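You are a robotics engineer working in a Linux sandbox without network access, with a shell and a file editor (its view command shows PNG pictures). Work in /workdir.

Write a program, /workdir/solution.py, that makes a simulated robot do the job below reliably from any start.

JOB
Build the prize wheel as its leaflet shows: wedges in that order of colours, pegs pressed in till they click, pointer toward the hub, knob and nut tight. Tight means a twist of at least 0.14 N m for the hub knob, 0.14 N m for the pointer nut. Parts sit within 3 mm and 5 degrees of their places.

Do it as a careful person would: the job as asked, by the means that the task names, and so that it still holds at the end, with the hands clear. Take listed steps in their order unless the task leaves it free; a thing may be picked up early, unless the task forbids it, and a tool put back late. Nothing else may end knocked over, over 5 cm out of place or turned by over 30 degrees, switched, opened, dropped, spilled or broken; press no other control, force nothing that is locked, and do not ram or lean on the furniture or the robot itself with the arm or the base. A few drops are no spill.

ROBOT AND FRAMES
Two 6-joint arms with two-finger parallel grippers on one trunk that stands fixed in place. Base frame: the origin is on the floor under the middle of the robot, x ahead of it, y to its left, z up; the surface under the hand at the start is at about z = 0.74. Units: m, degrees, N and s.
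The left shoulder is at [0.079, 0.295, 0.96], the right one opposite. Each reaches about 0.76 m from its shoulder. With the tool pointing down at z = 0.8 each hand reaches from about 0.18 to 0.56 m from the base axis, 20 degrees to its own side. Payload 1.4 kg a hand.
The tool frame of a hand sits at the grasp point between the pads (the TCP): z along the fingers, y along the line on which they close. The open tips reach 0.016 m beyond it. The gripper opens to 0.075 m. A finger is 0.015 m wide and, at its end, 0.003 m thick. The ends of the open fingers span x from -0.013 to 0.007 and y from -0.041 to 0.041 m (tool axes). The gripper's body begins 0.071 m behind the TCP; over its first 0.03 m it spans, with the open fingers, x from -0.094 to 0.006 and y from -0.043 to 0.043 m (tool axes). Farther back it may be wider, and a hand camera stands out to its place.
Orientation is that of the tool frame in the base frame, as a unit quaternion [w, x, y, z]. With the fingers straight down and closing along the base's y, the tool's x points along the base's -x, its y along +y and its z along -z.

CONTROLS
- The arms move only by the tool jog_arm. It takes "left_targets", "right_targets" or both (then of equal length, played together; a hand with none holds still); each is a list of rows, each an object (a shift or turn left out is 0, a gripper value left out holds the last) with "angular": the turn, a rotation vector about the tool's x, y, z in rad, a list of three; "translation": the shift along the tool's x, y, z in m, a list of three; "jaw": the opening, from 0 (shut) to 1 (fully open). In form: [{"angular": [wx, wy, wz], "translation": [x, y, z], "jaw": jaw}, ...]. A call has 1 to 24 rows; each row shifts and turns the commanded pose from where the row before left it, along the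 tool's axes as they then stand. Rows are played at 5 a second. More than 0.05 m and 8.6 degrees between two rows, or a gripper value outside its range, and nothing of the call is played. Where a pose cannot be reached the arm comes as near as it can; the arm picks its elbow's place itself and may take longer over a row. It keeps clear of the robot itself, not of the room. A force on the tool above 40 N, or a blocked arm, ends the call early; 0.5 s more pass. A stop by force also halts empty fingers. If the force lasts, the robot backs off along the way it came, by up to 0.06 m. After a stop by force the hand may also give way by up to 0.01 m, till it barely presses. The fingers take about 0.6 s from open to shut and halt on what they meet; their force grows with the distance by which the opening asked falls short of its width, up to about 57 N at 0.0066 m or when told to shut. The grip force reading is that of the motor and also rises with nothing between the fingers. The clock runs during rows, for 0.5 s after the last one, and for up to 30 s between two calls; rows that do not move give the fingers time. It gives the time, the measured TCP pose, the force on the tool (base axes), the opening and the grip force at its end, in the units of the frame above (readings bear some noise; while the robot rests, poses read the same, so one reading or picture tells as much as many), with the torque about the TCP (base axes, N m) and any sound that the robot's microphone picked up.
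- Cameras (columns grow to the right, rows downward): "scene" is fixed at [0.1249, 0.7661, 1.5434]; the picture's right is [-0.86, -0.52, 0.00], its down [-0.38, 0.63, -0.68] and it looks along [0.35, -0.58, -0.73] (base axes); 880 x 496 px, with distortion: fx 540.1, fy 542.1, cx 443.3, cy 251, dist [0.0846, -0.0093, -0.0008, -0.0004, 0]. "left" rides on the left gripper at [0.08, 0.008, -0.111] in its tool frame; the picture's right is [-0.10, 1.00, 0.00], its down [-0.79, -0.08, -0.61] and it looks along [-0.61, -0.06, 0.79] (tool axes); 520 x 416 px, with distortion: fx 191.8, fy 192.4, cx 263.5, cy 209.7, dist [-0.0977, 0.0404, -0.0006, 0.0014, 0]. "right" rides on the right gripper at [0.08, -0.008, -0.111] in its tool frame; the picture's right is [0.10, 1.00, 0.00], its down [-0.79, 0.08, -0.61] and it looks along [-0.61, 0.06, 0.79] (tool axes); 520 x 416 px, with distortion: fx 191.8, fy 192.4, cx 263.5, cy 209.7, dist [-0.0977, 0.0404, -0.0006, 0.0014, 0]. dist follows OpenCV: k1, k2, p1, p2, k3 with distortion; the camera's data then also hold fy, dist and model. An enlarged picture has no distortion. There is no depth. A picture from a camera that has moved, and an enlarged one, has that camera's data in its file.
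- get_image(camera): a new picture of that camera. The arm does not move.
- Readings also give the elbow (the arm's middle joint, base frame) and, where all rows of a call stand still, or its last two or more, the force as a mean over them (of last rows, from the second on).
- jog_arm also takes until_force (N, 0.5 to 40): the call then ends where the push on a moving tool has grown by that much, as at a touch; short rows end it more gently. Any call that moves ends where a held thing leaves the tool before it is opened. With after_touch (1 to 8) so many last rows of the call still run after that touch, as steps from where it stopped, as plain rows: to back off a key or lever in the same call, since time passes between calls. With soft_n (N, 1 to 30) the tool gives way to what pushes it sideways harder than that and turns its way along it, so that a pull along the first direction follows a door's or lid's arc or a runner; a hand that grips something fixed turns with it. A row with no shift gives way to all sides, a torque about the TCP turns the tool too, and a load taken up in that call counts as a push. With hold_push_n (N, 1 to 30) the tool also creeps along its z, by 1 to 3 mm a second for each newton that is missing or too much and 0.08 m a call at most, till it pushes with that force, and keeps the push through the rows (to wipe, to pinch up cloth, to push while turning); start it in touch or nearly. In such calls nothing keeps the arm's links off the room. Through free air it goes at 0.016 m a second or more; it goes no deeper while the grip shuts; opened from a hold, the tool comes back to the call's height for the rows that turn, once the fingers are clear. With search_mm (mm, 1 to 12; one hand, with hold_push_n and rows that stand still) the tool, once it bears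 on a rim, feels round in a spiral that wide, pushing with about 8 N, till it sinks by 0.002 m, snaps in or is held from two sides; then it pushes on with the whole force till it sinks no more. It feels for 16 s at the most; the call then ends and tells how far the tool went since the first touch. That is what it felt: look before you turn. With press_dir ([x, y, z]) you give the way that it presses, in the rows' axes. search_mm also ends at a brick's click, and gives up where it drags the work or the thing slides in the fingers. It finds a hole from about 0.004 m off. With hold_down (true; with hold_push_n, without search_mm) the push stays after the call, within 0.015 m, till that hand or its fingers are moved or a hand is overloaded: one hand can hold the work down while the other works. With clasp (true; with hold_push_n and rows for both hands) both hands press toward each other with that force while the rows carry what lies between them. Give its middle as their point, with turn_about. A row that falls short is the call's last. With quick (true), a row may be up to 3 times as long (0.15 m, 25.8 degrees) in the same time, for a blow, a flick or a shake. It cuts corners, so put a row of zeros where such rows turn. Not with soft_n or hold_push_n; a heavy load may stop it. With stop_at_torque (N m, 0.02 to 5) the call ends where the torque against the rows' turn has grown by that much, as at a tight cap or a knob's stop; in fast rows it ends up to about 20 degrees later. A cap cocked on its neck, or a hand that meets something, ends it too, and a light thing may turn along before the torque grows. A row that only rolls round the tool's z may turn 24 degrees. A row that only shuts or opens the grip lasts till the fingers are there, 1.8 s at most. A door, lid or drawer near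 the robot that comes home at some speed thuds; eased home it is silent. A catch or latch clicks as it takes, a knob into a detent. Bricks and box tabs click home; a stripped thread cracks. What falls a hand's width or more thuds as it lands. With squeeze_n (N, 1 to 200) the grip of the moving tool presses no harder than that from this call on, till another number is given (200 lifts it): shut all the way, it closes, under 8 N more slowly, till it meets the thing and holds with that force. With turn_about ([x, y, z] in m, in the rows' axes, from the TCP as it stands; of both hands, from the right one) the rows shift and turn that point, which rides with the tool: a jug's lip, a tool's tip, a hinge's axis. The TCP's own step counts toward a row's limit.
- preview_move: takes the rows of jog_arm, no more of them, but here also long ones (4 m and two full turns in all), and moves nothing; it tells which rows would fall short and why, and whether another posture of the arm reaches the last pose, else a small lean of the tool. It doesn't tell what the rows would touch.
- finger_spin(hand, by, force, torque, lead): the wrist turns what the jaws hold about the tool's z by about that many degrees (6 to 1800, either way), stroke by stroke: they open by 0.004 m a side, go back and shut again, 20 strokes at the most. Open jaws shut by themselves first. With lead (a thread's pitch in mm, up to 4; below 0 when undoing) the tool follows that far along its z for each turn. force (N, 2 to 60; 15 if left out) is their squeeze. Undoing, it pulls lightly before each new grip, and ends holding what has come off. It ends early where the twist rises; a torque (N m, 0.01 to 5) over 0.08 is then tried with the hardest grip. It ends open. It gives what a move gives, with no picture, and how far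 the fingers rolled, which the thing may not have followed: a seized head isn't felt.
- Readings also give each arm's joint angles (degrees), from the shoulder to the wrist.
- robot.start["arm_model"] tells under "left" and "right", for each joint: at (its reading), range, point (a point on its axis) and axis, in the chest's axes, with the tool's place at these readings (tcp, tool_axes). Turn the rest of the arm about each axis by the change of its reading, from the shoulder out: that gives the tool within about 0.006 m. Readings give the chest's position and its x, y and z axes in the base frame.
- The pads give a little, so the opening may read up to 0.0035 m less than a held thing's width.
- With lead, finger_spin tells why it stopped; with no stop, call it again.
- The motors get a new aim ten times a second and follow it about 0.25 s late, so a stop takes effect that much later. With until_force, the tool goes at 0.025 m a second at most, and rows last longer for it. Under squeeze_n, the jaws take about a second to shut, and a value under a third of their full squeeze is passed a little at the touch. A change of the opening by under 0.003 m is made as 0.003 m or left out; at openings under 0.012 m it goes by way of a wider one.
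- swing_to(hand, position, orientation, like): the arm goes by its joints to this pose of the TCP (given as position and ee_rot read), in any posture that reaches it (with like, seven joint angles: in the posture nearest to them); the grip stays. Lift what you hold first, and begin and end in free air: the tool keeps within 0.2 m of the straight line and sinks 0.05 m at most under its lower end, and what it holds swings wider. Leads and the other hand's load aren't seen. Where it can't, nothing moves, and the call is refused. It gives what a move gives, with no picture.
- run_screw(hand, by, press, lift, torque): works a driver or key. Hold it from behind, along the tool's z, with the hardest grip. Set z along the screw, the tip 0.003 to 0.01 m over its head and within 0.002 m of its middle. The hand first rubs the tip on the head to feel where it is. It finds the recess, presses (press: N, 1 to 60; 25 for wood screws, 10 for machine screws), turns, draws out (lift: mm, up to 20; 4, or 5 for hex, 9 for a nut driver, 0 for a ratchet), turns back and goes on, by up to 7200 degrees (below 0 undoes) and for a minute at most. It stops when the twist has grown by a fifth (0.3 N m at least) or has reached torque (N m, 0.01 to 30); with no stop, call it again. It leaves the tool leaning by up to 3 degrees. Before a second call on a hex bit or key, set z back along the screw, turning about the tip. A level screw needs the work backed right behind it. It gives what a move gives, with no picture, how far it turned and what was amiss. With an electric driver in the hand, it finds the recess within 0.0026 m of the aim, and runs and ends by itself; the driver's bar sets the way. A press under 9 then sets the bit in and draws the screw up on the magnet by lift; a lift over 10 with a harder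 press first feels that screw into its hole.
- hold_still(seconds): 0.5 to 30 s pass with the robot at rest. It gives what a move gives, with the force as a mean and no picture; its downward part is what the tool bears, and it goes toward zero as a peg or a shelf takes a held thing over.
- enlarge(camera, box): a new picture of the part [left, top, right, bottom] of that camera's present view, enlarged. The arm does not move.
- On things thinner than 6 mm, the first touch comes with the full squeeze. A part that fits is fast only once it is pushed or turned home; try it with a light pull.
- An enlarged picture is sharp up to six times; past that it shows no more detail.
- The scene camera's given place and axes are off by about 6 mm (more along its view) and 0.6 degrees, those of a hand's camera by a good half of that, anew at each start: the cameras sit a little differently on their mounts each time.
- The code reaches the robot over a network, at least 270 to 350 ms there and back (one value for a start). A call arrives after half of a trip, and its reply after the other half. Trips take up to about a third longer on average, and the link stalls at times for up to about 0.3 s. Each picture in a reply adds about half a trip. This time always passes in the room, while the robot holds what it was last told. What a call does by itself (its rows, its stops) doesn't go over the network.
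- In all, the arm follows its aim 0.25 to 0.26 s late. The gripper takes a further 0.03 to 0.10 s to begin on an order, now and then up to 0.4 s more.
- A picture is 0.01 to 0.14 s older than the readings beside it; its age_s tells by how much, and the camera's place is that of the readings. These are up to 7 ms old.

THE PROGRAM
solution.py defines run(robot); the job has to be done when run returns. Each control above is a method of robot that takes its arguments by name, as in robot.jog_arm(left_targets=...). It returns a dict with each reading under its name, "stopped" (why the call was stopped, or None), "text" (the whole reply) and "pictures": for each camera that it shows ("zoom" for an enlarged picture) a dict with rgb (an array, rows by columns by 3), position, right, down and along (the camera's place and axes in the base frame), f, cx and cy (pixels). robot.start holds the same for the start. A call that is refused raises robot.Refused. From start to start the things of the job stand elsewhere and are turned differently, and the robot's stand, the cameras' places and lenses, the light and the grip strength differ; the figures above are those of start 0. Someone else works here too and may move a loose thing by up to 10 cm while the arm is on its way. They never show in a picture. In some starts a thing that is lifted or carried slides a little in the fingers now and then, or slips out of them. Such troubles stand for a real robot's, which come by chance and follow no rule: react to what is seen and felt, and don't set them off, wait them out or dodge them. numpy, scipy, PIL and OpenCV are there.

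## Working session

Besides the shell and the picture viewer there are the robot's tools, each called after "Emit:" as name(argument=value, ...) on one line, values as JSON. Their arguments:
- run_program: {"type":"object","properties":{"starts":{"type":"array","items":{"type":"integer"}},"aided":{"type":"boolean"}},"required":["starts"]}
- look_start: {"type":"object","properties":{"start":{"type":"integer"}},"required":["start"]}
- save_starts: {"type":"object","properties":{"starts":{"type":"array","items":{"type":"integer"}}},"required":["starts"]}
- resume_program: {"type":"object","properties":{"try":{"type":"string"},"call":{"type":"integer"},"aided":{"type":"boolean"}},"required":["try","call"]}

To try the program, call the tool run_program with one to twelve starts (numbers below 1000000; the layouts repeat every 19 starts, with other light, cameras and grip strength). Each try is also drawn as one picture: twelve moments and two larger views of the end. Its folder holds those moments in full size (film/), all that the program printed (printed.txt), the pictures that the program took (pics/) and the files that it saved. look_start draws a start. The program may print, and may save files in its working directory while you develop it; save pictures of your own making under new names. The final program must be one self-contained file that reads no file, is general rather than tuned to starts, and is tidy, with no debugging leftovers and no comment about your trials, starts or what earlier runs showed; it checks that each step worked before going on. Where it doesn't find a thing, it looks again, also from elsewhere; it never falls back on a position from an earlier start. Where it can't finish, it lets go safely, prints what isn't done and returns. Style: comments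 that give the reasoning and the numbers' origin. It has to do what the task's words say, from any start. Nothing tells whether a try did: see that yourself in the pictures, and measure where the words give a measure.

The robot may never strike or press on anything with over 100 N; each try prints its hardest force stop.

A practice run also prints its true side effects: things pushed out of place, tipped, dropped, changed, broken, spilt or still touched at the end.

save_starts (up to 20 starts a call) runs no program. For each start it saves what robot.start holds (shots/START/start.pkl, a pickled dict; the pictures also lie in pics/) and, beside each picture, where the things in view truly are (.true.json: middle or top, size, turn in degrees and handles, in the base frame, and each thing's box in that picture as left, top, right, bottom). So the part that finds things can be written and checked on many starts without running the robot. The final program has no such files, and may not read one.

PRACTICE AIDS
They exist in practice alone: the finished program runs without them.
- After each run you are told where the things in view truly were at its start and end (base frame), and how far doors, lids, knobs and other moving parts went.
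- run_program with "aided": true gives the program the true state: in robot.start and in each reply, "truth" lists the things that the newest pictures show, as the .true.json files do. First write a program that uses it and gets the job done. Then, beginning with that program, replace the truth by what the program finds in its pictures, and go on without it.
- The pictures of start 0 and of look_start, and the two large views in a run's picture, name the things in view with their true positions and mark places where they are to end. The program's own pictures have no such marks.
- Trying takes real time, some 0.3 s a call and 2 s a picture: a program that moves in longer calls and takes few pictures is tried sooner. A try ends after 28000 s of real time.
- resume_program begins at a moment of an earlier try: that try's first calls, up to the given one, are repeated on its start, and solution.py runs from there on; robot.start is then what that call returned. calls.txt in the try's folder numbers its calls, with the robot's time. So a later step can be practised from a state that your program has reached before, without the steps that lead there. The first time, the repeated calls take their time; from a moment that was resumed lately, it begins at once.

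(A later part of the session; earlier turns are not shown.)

```bash
cd /workdir/dev; cat f.sh g.sh; cat fits.py; cat build.py; cat spy.py; cat full.py; cat drop2.py; cat lib.py; ls /workdir /workdir/tries 2>/dev/null | head -80; df -h /workdir | tail -1
```

```text
awk -F'[# ]' -v a=$2 -v b=$3 '!/^#/ || ($2>=a && $2<=b)' /workdir/runs/$1*/log.txt | grep -v "change in\|glide\|travel\|~ settle\|TEXT\|HEARD/STOP None\|turn costs${4:+\|$4}" | sed 's/ merit 0.00//; s/ trim.*//; s/; the commanded.*//' | cut -c1-${W:-150}
grep -v "~ \|CHECKPOINT\|settle\|lower\|change in\|HEARD\|reach \|travel\|relocate\|SITE\|turn costs" /workdir/runs/$1/log.txt | sed 's/ merit 0.00//; s/ cost / /; s/ width.*//; s/\(stand\|disc\|wedge\|peg\|pointer\)([^)]*)//g' | grep -v " T *$" | awk -v a=$2 -v b=${3:-9999} '{k=substr($1,2)+0} k>=a && k<=b' | cut -c1-${W:-110}
import sys,glob,cv2,numpy as np
run=glob.glob(f'/workdir/runs/{sys.argv[1]}*')[0];a,b=int(sys.argv[2]),int(sys.argv[3]);cols=int(sys.argv[4]) if len(sys.argv)>4 else 4
F=[f for f in sorted(glob.glob(run+'/fits/*.jpg')) if a<=int(f[-8:-4])<=b][:16]
w=min(520,1600//cols);I=[cv2.resize(cv2.imread(f),(w,w*4//5),interpolation=cv2.INTER_AREA) for f in F]
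while len(I)%cols: I.append(I[0]*0)
cv2.imwrite('/workdir/dev/a.png',np.vstack([np.hstack(I[i:i+cols]) for i in range(0,len(I),cols)]))
import sys,glob
src=[open(f).read().rstrip('\n') for f in sorted(glob.glob('/workdir/dev/src/*.py'))]
src+=[open(f).read().rstrip('\n') for f in sys.argv[1:]]
open('/workdir/solution.py','w').write('\n\n\n'.join(src)+'\n')
import pickle, time, os
np.set_printoptions(suppress=True, precision=3, linewidth=220)
class Spy:
    """dev wrapper: counts calls"""
    def __init__(s, robot, n=0):
        s.robot = robot; s.start = robot.start; s.Refused = robot.Refused; s.n = n; s.truth = None; s.spent = 0
    def __getattr__(s, name):
        if name.startswith('__') or name == 'robot': raise AttributeError(name)
        f = getattr(s.robot, name)
        def call(**kw):
            s.n += 1; t = time.time()
            if 'inject' in DEV and name == 'jog_arm':
                k, gap = DEV.pop('inject'); rows = next(v for u, v in kw.items() if u.endswith('targets')); rows[min(k, len(rows) - 1)]['jaw'] = float(min(gap / FULL_GAP, 1))
            r = f(**kw); s.spent += time.time() - t
            if 'truth' in r: s.truth = r['truth']; log_truth(r['truth'])
            return r
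        return call
    def __getstate__(s): return {'n': s.n, 'start': s.start, 'spent': s.spent}
    def __setstate__(s, d): s.__dict__.update(d)
SEEN = []; T0 = time.time()
def log_truth(t):
    t = t['things'] if isinstance(t, dict) else t; out = []; first = not SEEN
    for o in t:
        v = np.r_[np.array(o['centre']) * 1000 - [0, 0, 740], o.get('yaw', 0), o.get('tilt', 0)]; name = o['name'].split()[-1]
        if name in ('bearing', 'collar', 'post') or (name == 'peg' and v[4] < 20): v[3] = 0
        near = [k for k, (n, u) in enumerate(SEEN) if n == name and np.abs(u - v)[:3].max() < 8]
        if near and (np.abs(SEEN[near[-1]][1] - v) <= [2, 2, 1, 2, 1]).all(): continue
        for k in near[::-1]: SEEN.pop(k)
        SEEN.append((name, v)); out.append('%s(%d,%d,%d y%d t%d)' % (name, *np.rint(v)))
    job = DEV.get('job'); held = job and job.load and job.load.part.name.split()[-1 if 'wedge' in job.load.part.name else 0]
    if out: note('T', *out, level=1 + (first or len(out) == 1 and out[0].split('(')[0] == held))
class _P(pickle.Pickler):
    def reducer_override(s, o):
        if isinstance(o, type) and o.__name__ in globals() and globals()[o.__name__] is o: return (eval, ('NAMES[%r]' % o.__name__,))
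        return NotImplemented
def save(name, obj):
    with open(name, 'wb') as f: _P(f).dump(obj)
def load(name):
    import builtins; builtins.NAMES = globals()
    with open(name, 'rb') as f: return pickle.load(f)
def survey_of(s):
    import glob
    r, arms, P = load(glob.glob(f'/workdir/runs/01[456]_start{s}/survey.pkl')[0])
    for a in arms: a.command = a.chain.seat @ a.command
    for p in P: p.locate(p.joints - p.motors - p.play - p.arm.bend(p.motors))
    return r, arms, P
DEV = {'level': 1, 'n': 0, 'pics': [], 'robot': None, 'ck': 0}
def fmt(v):
    if isinstance(v, (float, np.floating)): return '%.2f' % v
    if isinstance(v, np.ndarray): return '[' + ' '.join('%.1f' % u for u in v.ravel()) + ']'
    return str(v)
def note(*a, level=1):
    if level > 1: a = ('~', *a)
    line = '#%d ' % (DEV['robot'].n if DEV['robot'] else 0) + ' '.join(map(fmt, a))
    with open('log.txt', 'a') as f: f.write(line + '\n')
def show(picture, name, shape, before, seen, merit):
    d = difference(seen.pose, before)
    note(name, 'q', seen.quality, 'merit', float(merit), d[:3] / DEG, d[3:] / MM)
    im = picture.rgb.copy()
    for u, v in drawn_lines(picture, shape, seen.pose, [(picture.hand, picture.tool)])[0]: cv2.circle(im, (int(u * 16), int(v * 16)), 12, (0, 255, 0), -1, cv2.LINE_AA, 4)
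    n = DEV['robot'].n
    cv2.putText(im, '%d %s %.2f' % (n, name, seen.quality), (4, 20), 0, .7, (255, 255, 0), 2)
    os.makedirs('fits', exist_ok=True); cv2.imwrite('fits/%04d.jpg' % n, im[:, :, ::-1])
def checkpoint(job):
    for a in job.arms: a.reply = None
    os.makedirs('ck', exist_ok=True); B = job.bench
    state = dict(arms=[{k: v for k, v in a.__dict__.items() if k not in ('robot', 'lens')} for a in job.arms], arm=job.arms.index(job.arm),
                 parts={k: (p.pose, p.rests.index(p.rest), p.fitted, {u: v for u, v in p.__dict__.items() if u not in ('name', 'shape', 'colour', 'period', 'rests', 'rest', 'pose', 'fitted')}) for k, p in B.parts.items()},
                 bench={k: (v.astype(np.float16) if getattr(v, 'dtype', None) in (np.float32, np.float64) and v.shape == MAP_SIZE else v) for k, v in B.__dict__.items() if k not in ('arms', 'parts', 'stand', 'disc')},
                 load=job.load and (job.load.part.name, *job.load[1:]), lens=[{k: v for k, v in a.lens.items() if k != 'rgb'} for a in job.arms],
                 rest={k: v for k, v in job.__dict__.items() if k not in ('arms', 'arm', 'bench', 'load')})
    save('ck/%d.pkl' % DEV['robot'].n, state); note('CHECKPOINT')
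def restore(robot, run, n):
    s = load(f'/workdir/runs/{run}/ck/{n}.pkl'); robot = DEV['robot'] = Spy(robot, n)
    job = Job.__new__(Job); job.arms = []; DEV['job'] = job; job.unsure = job.shaken = False; job.__dict__.update(s['rest'])
    for d, lens in zip(s['arms'], s['lens']):
        a = Arm.__new__(Arm); a.__dict__.update(d); a.robot = robot; a.heard = ''; a.shunned = d.get('shunned', []); a.tip = d.get('tip', np.zeros(3)); a.trim = a.trim * ('tip' in d); a.lens = dict(lens, rgb=np.zeros((416, 520, 3), np.uint8)); job.arms.append(a)
    job.arm = job.arms[s['arm']]; B = job.bench = Bench(job.arms)
    B.__dict__.update({k: (v.astype(np.float32) if getattr(v, 'dtype', None) == np.float16 else v) for k, v in s['bench'].items()})
    for k, (pose, rest, fitted, more) in s['parts'].items(): p = B.parts[k]; p.pose, p.rest, p.fitted = pose, p.rests[rest], fitted; p.__dict__.update(more)
    job.load = s['load'] and Load(B.parts[s['load'][0]], *s['load'][1:])
    return job
def after_survey(robot, s):
    old, arms, P = survey_of(s); robot = DEV['robot'] = Spy(robot, old.n)
    for a in arms: a.robot = robot; a.tip = np.zeros(3); a.heard = ''; a.shunned = []
    job = Job.__new__(Job); job.arms = arms; job.arm = arms[1]; job.load = None; DEV['job'] = job; job.unsure = job.shaken = False; job.bench = Bench(arms)
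    job.take_stock(P); checkpoint(job)
    return job
def verdict():
    t = DEV['robot'].truth
    if not t: return
    t = t['things'] if isinstance(t, dict) else t; by = collections.defaultdict(list)
    for o in t: by[o['name'].split()[-1]].append(o)
    if not by['stand'] or not by['disc']: return
    S, D = by['stand'][0], by['disc'][0]; out = []
    for k, v in by.items():
        out.append(k + ' ' + ' '.join('%d/%d/%d' % (np.rint(apart(o['centre'], D['centre']) / MM), np.rint(o['centre'][2] * 1000 - 740), o.get('tilt', 0)) + ('y%d' % wrap(o['yaw'] - S['yaw'], 60 if k == 'wedge' else 360) if k in ('wedge', 'pointer') else '') for o in v))
    note('VERDICT', '; '.join(out))
def run(robot):
    import traceback
    try: main(robot)
    except Exception: note(traceback.format_exc()[-900:]); print('failed')
    verdict(); note('END', 'real', time.time() - T0)
def main(robot):
    robot = DEV['robot'] = Spy(robot); job = DEV['job'] = Job(robot)
    job.build(); job.retire()
START = int(os.getcwd().split('start')[-1].split('/')[0]) if 'start' in os.getcwd() else 0
RNG = np.random.default_rng(START); DEV['count'] = collections.Counter()
_advance = Job.advance
def topple(job, part):
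    bench = job.bench; firm = part.rest.firm; DEV['count'][part.name] += 1
    tilt = (np.pi - lean_of(firm.tools)) * np.sign(np.cross(firm.tools[:, :3, 1], firm.tools[:, :3, 2])[:, 2] + 1e-9)
    signed = np.array([t for _ in range(len(firm.tools) // len(TILTS)) for t in TILTS])
    costs = grip_costs(job.arms, bench.obstacles([part]), firm, part.pose[None])[:, 0] + 0.1 * (signed + 28)
    side, k = cheapest(costs)
    if np.isinf(costs.min()): return job.carry_out(bench.plan_aside(part, bench.stand.pose, 0.0))
    job.use(job.arms[side]); job.take(part, grip_of(firm, firm, k)); arm = job.arm
    room = bench.room(bench.obstacles()); d = apart(CELLS, arm.chain.base)
    score = np.minimum(room, 0.09) - 0.5 * np.abs(d - 0.47) + 0.002 * RNG.random(MAP_SIZE) - (np.abs(CELLS[..., 1] - 0.1) > 0.35)
    spot = CELLS[np.unravel_index(score.argmax(), MAP_SIZE)]; heading = np.arctan2(*(spot - arm.chain.base[:2])[::-1]) + RNG.uniform(-1, 1)
    job.travel(hand_pose(np.r_[spot, RNG.uniform(0.035, 0.06) + 0.03 * (part.shape is POST)], heading, RNG.uniform(50, 62) * DEG))
    note('TOPPLE', part.name, signed[k], place_of(arm.pose) / MM)
    arm.grip(0.06); arm.glide(shift(z=HOVER) @ arm.pose); arm.grip(0.0)
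    raise Trouble('dev drop %d' % DEV['robot'].n)
def advance(self):
    bench = self.bench
    if not bench.stand.fitted or self.unsure or any(not p.sought for p in bench.lost()): return _advance(self)
    if time.time() - T0 > 2300: return False
    names = ['knob', 'nut', 'collar', 'bearing', 'post']; names = names[START % 5:] + names[:START % 5]
    parts = [p for p in map(bench.parts.get, names) if p.pose is not None and not p.fitted]
    down = [p for p in parts if p.rest is not p.rests[0]]
    if down: self.work_on(down[:1])
    elif parts: topple(self, min(parts, key=lambda p: DEV['count'][p.name]))
    return bool(parts)
def main(robot):
    global MISHAPS, MOVES
    robot = DEV['robot'] = Spy(robot); job = DEV['job'] = Job(robot)
    if START >= 100: Job.advance = advance; MISHAPS = 999; MOVES = 400
    job.build(); job.retire()
import glob,pickle,sys,json,time
for _f in sorted(glob.glob('/workdir/dev/src/*.py')): exec(compile(open(_f).read(),_f,'exec'))
sys.path.insert(0,'/workdir/dev')
from m import montage
np.set_printoptions(suppress=True,precision=3,linewidth=200)
class Fake:
    def __init__(s,start): s.start=start
def mkpic(arm,raw,play,gap=0.075):
    p=Picture(raw,None);p.arm,p.play,p.gap=arm,play,gap
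    p.motors=arm.chain.joints(camera_pose(raw)@inverse(arm.chain.mount));p.locate();return p
exec(open('/workdir/dev/spy.py').read())
def sheet(ims,cols,f='dev/a.png',size=(520,417)):
    ims=[cv2.resize(np.ascontiguousarray(i),size,interpolation=cv2.INTER_AREA)[:,:,::-1] for i in ims]
    while len(ims)%cols: ims.append(ims[0]*0)
    cv2.imwrite(f,np.vstack([np.hstack(ims[i:i+cols]) for i in range(0,len(ims),cols)]))
def rectify(p,o,u,v,x0,x1,y0,y1,k=10,grid=5):
    X,Y=np.meshgrid(np.arange(x0*k,x1*k)/k,np.arange(y1*k,y0*k,-1)/k)
    px=p.project(np.array(o)+(X[...,None]*np.array(u)+Y[...,None]*np.array(v))*MM).astype(np.float32)
    im=cv2.remap(p.rgb,px[...,0],px[...,1],cv2.INTER_CUBIC);ov=im.copy()
    for x in range(int(np.ceil(x0/grid))*grid,x1,grid):
        cv2.line(ov,(int((x-x0)*k),0),(int((x-x0)*k),9999),(0,255,255) if x else (255,0,255),1)
        if x%(2*grid)==0: cv2.putText(im,str(x),(int((x-x0)*k)+2,12),0,.4,(255,255,0),1);cv2.putText(ov,str(x),(int((x-x0)*k)+2,12),0,.4,(255,255,0),1)
    for y in range(int(np.ceil(y0/grid))*grid,y1,grid):
        cv2.line(ov,(0,int((y1-y)*k)),(9999,int((y1-y)*k)),(0,255,255) if y else (255,0,255),1)
        if y%(2*grid)==0: cv2.putText(im,str(y),(2,int((y1-y)*k)-2),0,.4,(255,255,0),1);cv2.putText(ov,str(y),(2,int((y1-y)*k)-2),0,.4,(255,255,0),1)
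    return cv2.addWeighted(im,.65,ov,.35,0)
def side(p,o,*a,**k):
    d=np.array(o)-place_of(p.pose);u=unit(np.cross(d,UP));return rectify(p,o,u,UP,*a,**k)
def top(p,o,yaw,*a,**k):
    c,s=np.cos(yaw*DEG),np.sin(yaw*DEG);return rectify(p,o,[c,s,0],[-s,c,0],*a,**k)
def pack(ims,W=2000,f='dev/a.png'):
    out=np.zeros((4000,W,3),np.uint8);x=y=h=0
    for i in ims:
        if x+i.shape[1]>W: x=0;y+=h+4;h=0
        out[y:y+i.shape[0],x:x+i.shape[1]]=i;x+=i.shape[1]+4;h=max(h,i.shape[0])
    cv2.imwrite(f,out[:y+h,:,::-1])
def overlay(p,items,screens=(),k=1):
    im=cv2.resize(p.rgb,None,fx=k,fy=k,interpolation=cv2.INTER_CUBIC).copy()
    for (shape,pose),col in zip(items,itertools.cycle([(0,255,0),(255,0,255),(0,255,255),(255,255,0)])):
        for u,v in drawn_lines(p,shape,pose,screens)[0]: cv2.circle(im,(int(((u+.5)*k-.5)*16),int(((v+.5)*k-.5)*16)),10,col,-1,cv2.LINE_AA,4)
    return im
def sd(rot,yaw,xy,z): return np.diag(np.r_[rot*DEG,rot*DEG,yaw*DEG,xy*MM,xy*MM,z*MM]**2)
def judge(arms,verbose=True):
    obs=load('/workdir/dev/obs.pkl');E=[];X=[]
    for k,p,rel,c,tr in obs:
        p.arm=arms[SIDES.index(p.arm.side)];p.locate();T=p.pose@rel;E.append(carry(T,c[None])[0]-tr);X.append(tr)
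    E=np.array(E);X=np.array(X);A=np.concatenate([-cross_matrix(X-X.mean(0)),np.tile(np.eye(3),(len(X),1,1))],2).reshape(-1,6)
    w=np.linalg.lstsq(A,E.ravel(),rcond=None)[0];R=(E.ravel()-A@w).reshape(-1,3)
    if verbose:
        for o,r in zip(obs,R): print('  %-8s'%o[0],np.round(r/MM,1),np.round(o[1].joints/DEG))
    print('rigid',w[:3]/DEG,w[3:]/MM,'rms',R.std(0)/MM)

def truth_of(s):
    t=json.load(open(f'/workdir/shots/{s}/pics/000_scene.true.json'))['things']
    for c in('left','right'):
        t+=[o for o in json.load(open(f'/workdir/shots/{s}/pics/000_{c}.true.json'))['things'] if all(o['centre']!=u['centre'] for u in t)]
    return t
def pic_of(job, run, n):
    f=glob.glob(f'/workdir/runs/{run}/pics/{n:03d}_*.png')[0]; raw=json.load(open(f[:-3]+'json')); raw['rgb']=cv2.imread(f)[:,:,::-1].copy()
    best=None
    for arm in job.arms:
        p=Picture(raw,None); p.arm,p.play,p.gap=arm,arm.play*0,0.075
        p.motors=arm.chain.joints(arm.chain.seat@camera_pose(raw)@inverse(arm.chain.mount)); p.locate()
        side=f.split('_')[-1][:-4]
        d=apart(arm.chain.base,raw['position'])
        if best is None or d<best[0]: best=(d,p)
    return best[1]
class R:
    start=None; Refused=RuntimeError
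PAL=np.uint8([(90,120,100),(200,160,110),(255,255,255),(0,0,0),(20,20,120),(255,0,0),(255,140,0),(255,255,0),(0,200,0),(0,140,255),(160,0,200),(60,60,60)])
def call_pics(job,run,a,b):
    ns=sorted(set(int(f.split('/')[-1].split('_')[0]) for f in glob.glob(f'/workdir/runs/{run}/pics/*.png'))-{0})
    calls=[int(l.split()[0]) for l in open(f'/workdir/runs/{run}/calls.txt') if 'enlarge' in l or 'get_image' in l]
    out=[]
    for c,n in zip(calls,ns):
        if a<=c<=b:
            log=[l for l in open(f'/workdir/runs/{run}/log.txt') if ' travel ' in l and int(l.split()[0][1:])<c]
            arm=job.arms['right' in log[-1]]
            f=glob.glob(f'/workdir/runs/{run}/pics/{n:03d}_*.png')[0]; raw=json.load(open(f[:-3]+'json')); raw['rgb']=cv2.imread(f)[:,:,::-1].copy()
            p=Picture(raw,None); p.arm,p.play,p.gap,p.call=arm,arm.play*0,0.075,c
            p.motors=arm.chain.joints(arm.chain.seat@camera_pose(raw)@inverse(arm.chain.mount)); p.locate(); out.append(p)
    return out
def ck_before(run,n):
    import os
    return restore(R,run,max(k for k in (int(f[:-4]) for f in os.listdir(f'/workdir/runs/{run}/ck')) if k<=n))
def crop(p,point,r=0.035,im=None):
    c=p.project(np.array(point)[None])[0]; h=int(r*p.focal[0]/length(point-place_of(p.pose)))
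    return cv2.resize(cv2.getRectSubPix(np.ascontiguousarray(p.rgb if im is None else im),(2*h,2*h),tuple(map(float,c))),(210,210),interpolation=cv2.INTER_CUBIC)
/workdir:
dev
pics
runs
shots
solution.py
start0
/dev/vda        252G  6.2G   76G   8% /
```

```bash
cd /workdir/dev; ls ../runs | tail -30; grep -n "sight stand\|sight pointer\|probe sunk\|PLAN pointer" ../runs/047_start35/log.txt | sed -n '1,200p' | awk '/PLAN pointer/{f=1} f' | head -40 | cut -c1-150
```

```text
040_start1
041_start1
042_start20
042_start24
043_start28
043_start30
044_start21
044_start23
045_start25
045_start26
045_start27
045_start29
045_start47
045_start49
046_start111
046_start112
046_start113
046_start114
046_start31
046_start32
046_start33
046_start34
047_start115
047_start116
047_start117
047_start118
047_start19
047_start35
047_start36
047_start37
110:#107 PLAN pointer left cost 3.83 final False tilt 0.00 width 16.20 span 16.20
140:#127 sight stand q 0.63 merit 0.00 [-0.1 0.0 0.2] [-0.3 -0.9 1.8]
154:#138 sight stand q 0.64 merit 0.00 [-0.2 -0.1 0.7] [-2.2 0.1 -1.1]
171:#149 sight stand q 0.70 merit 0.00 [-0.1 0.0 0.1] [1.5 1.6 0.4]
176:#152 probe sunk 1.62 [-0.8 0.3] [-1.5 0.4 0.1]
178:#153 probe sunk 3.88 [-1.4 0.8] [-0.5 0.9 0.3]
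180:#154 probe sunk 7.14 [-1.8 1.0] [-3.0 2.1 -0.8]
215:#174 sight stand q 0.57 merit 0.00 [0.3 -0.3 0.2] [0.9 -0.1 -1.4]
226:#180 probe sunk 2.52 [-0.5 0.4] [-1.5 2.5 -1.1]
228:#181 probe sunk 5.95 [-1.4 1.1] [-0.7 0.7 0.4]
610:#418 probe sunk 2.81 [0.1 0.9] [-0.3 0.8 2.5]
612:#419 probe sunk 6.13 [-1.0 1.6] [-0.6 0.3 0.2]
675:#460 probe sunk 5.53 [-2.9 0.7] [-1.4 0.6 1.2]
732:#495 probe sunk 3.04 [-1.1 0.5] [-4.4 -0.8 1.0]
734:#496 probe sunk 5.33 [-2.3 0.2] [-4.7 0.1 2.8]
818:#550 probe sunk 5.56 [-1.5 1.7] [-0.5 0.0 1.9]
915:#611 probe sunk 1.51 [0.2 0.4] [-0.7 -0.1 1.4]
917:#612 probe sunk 5.42 [-1.2 0.9] [-0.6 0.7 2.4]
1012:#668 probe sunk 2.05 [-0.6 0.6] [1.0 0.1 1.9]
1014:#669 probe sunk 4.65 [-1.0 0.7] [-1.0 1.4 2.1]
1127:#737 probe sunk -1.57 [0.8 0.7] [1.2 1.1 0.3]
1129:#738 probe sunk 2.38 [-0.3 -0.0] [-0.9 -0.4 1.0]
1131:#739 probe sunk 5.03 [0.1 0.3] [-2.6 -2.2 0.9]
1183:#778 probe sunk 1.34 [0.4 -0.0] [1.7 -0.1 0.4]
1184:#779 probe sunk 1.89 [0.6 -0.1] [-0.3 -0.4 2.2]
1185:#780 probe sunk 2.14 [0.4 -0.2] [-1.9 1.4 3.2]
1186:#781 probe sunk 2.19 [0.6 -0.0] [-2.6 1.0 2.9]
1187:#782 probe sunk 2.21 [0.5 0.1] [-3.6 2.7 5.5]
1325:#995 sight stand q 0.33 merit 0.00 [-0.1 0.1 -1.0] [0.2 0.9 -0.1]
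1334:#1000 probe sunk 1.91 [0.3 -0.2] [-2.9 -2.4 1.3]
1335:#1001 probe sunk 2.10 [0.2 -0.2] [-1.5 -1.3 2.9]
1336:#1002 probe sunk 2.33 [0.5 -0.4] [-3.9 -2.4 3.3]
1337:#1003 probe sunk 2.64 [0.6 -0.5] [-5.1 -3.9 3.7]
1338:#1004 probe sunk 2.57 [0.7 -0.4] [-0.9 0.3 6.5]
1346:#1009 sight stand q 0.56 merit 0.00 [0.1 0.0 -4.5] [0.7 -1.2 0.2]
1353:#1014 probe sunk 3.88 [-0.6 -0.9] [-1.9 -1.2 0.7]
1355:#1015 probe sunk 6.91 [-1.2 -1.4] [-1.4 -1.3 0.6]
1378:#1024 PLAN pointer left cost 0.42 final True tilt 16.00 width 16.20 span 16.20
1396:#1038 sight stand q 0.83 merit 0.00 [0.0 0.0 0.3] [0.1 -1.9 -0.7]
1401:#1041 probe sunk -0.78 [-0.0 -0.3] [-0.9 1.3 1.9]
```

```bash
cd /workdir/dev; awk '/PLAN pointer left cost 0.42/{f=1} f' ../runs/047_start35/log.txt | grep -v "~ \|change in\|settle" | head -70 | cut -c1-150; python3 fits.py 047_start35 1030 1130 4
```

```text
#1024 PLAN pointer left cost 0.42 final True tilt 16.00 width 16.20 span 16.20
#1029 spot pointer q 0.92 merit 0.92 [0.1 -0.1 -0.1] [0.4 0.6 0.3]
#1032 reach pointer [-2.8 -2.0 0.1]
#1034 gap 15.20 of 16.20
#1037 held pointer q 0.87 merit 0.00 [-0.7 -0.0 0.8] [-1.0 0.6 -0.0]
#1038 sight stand q 0.83 merit 0.00 [0.0 0.0 0.3] [0.1 -1.9 -0.7]
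#1041 probe sunk -0.78 [-0.0 -0.3] [-0.9 1.3 1.9]
#1042 probe sunk -0.47 [-0.2 -0.5] [-2.2 2.9 2.3]
#1043 probe sunk -0.24 [-0.1 -0.5] [-4.8 3.6 2.4]
#1044 probe sunk 0.09 [-0.5 -0.1] [1.1 -1.2 5.6]
#1045 probe sunk 0.16 [-0.5 -0.2] [2.9 -2.5 7.3]
#1049 held pointer q 0.87 merit 0.00 [0.0 -0.1 -0.0] [0.0 0.1 0.0]
#1050 sight stand q 0.83 merit 0.00 [0.0 0.0 -0.2] [-1.1 -1.1 0.1]
#1054 probe sunk -0.76 [0.3 -0.6] [-2.3 1.4 1.7]
#1055 probe sunk -0.73 [0.4 -0.7] [0.5 -1.2 3.5]
#1056 probe sunk -0.49 [0.2 -0.5] [0.7 0.4 4.3]
#1057 probe sunk -0.20 [0.3 -0.5] [-7.3 6.8 3.6]
#1058 probe sunk 0.02 [0.1 -0.4] [-0.4 -1.7 6.0]
#1062 held pointer q 0.86 merit 0.00 [0.1 0.0 -0.0] [-0.0 0.0 0.0]
#1063 sight stand q 0.80 merit 0.00 [-0.1 -0.0 -0.1] [0.3 0.8 -0.0]
#1068 probe sunk -0.56 [1.2 -0.5] [-4.5 4.0 1.3]
#1069 probe sunk -0.43 [1.2 -0.6] [-3.9 2.1 1.8]
#1070 probe sunk -0.76 [1.2 -0.5] [1.4 -1.1 3.2]
#1071 probe sunk -0.44 [1.2 -0.5] [-3.9 2.8 3.7]
#1072 probe sunk -0.09 [1.0 -0.4] [-0.5 -0.8 5.9]
#1076 held pointer q 0.86 merit 0.00 [-0.0 -0.1 -0.0] [0.0 0.0 0.0]
#1077 sight stand q 0.82 merit 0.00 [-0.0 -0.0 0.1] [0.5 -0.2 0.1]
#1080 probe sunk -0.47 [0.6 -0.8] [-1.5 2.0 1.4]
#1081 probe sunk -0.27 [0.6 -0.7] [-3.1 2.0 1.6]
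#1082 probe sunk 0.01 [0.6 -0.8] [-3.9 3.9 2.6]
#1083 probe sunk 0.31 [0.5 -0.7] [-2.3 1.0 4.2]
#1084 probe sunk 0.33 [0.3 -0.5] [-2.3 2.7 4.5]
#1085 TROUBLE the pointer does not go in
#1090 lower 28.25 -> 14.69 push 0.00 [-1.5 -1.6] 0.80
#1091 lower 14.69 -> 2.53 push 0.00 [1.5 0.7] 1.80
#1092 lower 2.53 -> 1.81 push 0.00 [1.0 0.4] 1.90
#1093 lower 1.81 -> -0.70 push 3.00 [-1.6 -0.5] 5.30
#1095 CHECKPOINT
#1104 relocate disc 0.61 [-0.0 -0.0 0.0] [0.3 3.7 -0.3]
#1104 relocate stand 0.53 [0.1 -0.0 0.2] [0.3 -0.5 0.7]
#1104 inspect red wedge 0.89 0.78 [-0.1 0.1 -0.1] [-0.1 0.6 0.2]
#1104 inspect yellow wedge 0.90 0.65 [-0.1 0.2 -0.0] [-0.6 0.6 0.6]
#1104 inspect blue wedge 0.87 0.67 [-0.3 0.3 0.1] [-0.6 0.1 0.1]
#1104 inspect orange wedge 0.91 0.81 [-0.2 -0.0 0.0] [-0.2 0.1 -0.1]
#1104 inspect green wedge 0.75 0.68 [-0.7 -0.8 0.3] [-1.2 0.4 0.3]
#1104 inspect purple wedge 0.90 0.81 [-0.2 -0.2 0.2] [-0.5 0.5 0.0]
#1104 inspect peg 1 0.64 0.42 [-0.0 0.0 0.1] [-0.1 0.5 0.9]
#1104 inspect peg 2 0.97 0.75 [-0.2 -0.1 -0.6] [-0.3 0.5 1.3]
#1104 inspect peg 3 0.93 0.76 [-0.1 -0.1 -0.3] [-0.3 0.5 1.5]
#1104 inspect peg 4 0.64 0.48 [-0.3 -0.0 0.2] [-0.6 0.6 1.5]
#1104 inspect peg 5 0.61 0.31 [-0.1 -0.1 -0.0] [-0.6 0.3 1.2]
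#1104 inspect peg 6 0.92 0.67 [-0.2 0.0 -0.6] [-0.5 0.5 1.3]
#1104 inspect knob 0.70 0.58 [-0.2 -0.0 9.3] [0.2 -0.1 0.7]
#1104 inspect post 0.62 0.50 [0.2 -0.1 -2.1] [0.8 0.3 -0.9]
#1104 CHECKPOINT
#1104 PLAN pointer left cost 1.11 final True tilt 24.00 width 16.20 span 16.20
#1107 spot pointer q 0.92 merit 0.92 [-0.0 -0.2 -0.3] [-0.3 -1.0 -0.1]
#1112 reach pointer [-0.2 -0.6 1.6]
#1113 gap 15.20 of 16.20
#1116 held pointer q 0.85 merit 0.00 [-0.2 0.6 -0.5] [-1.2 -0.4 0.1]
#1117 sight stand q 0.72 merit 0.00 [-0.4 -0.0 -0.0] [-0.3 -2.2 -0.7]
#1120 probe sunk 0.54 [0.2 0.0] [-1.4 1.1 0.1]
#1121 probe sunk 3.61 [-0.2 0.5] [-1.1 -0.5 -0.5]
#1122 probe sunk 6.81 [-0.7 1.0] [2.3 -1.6 0.2]
#1123 lower 12.89 -> 7.88 push 0.00 [0.4 0.0] 7.50
#1124 lower 7.88 -> 7.87 push 0.00 [0.5 -0.1] 8.00
#1125 lower 7.87 -> 7.41 push 3.00 [0.2 0.3] 9.50
#1126 lower 7.41 -> 7.12 push 6.00 [-0.0 0.9] 11.90
#1130 held pointer q 0.86 merit 0.00 [0.0 0.4 0.1] [-0.1 -0.1 -0.0]
#1131 sight stand q 0.70 merit 0.00 [-0.0 0.1 0.0] [-0.8 -0.5 -0.3]
```

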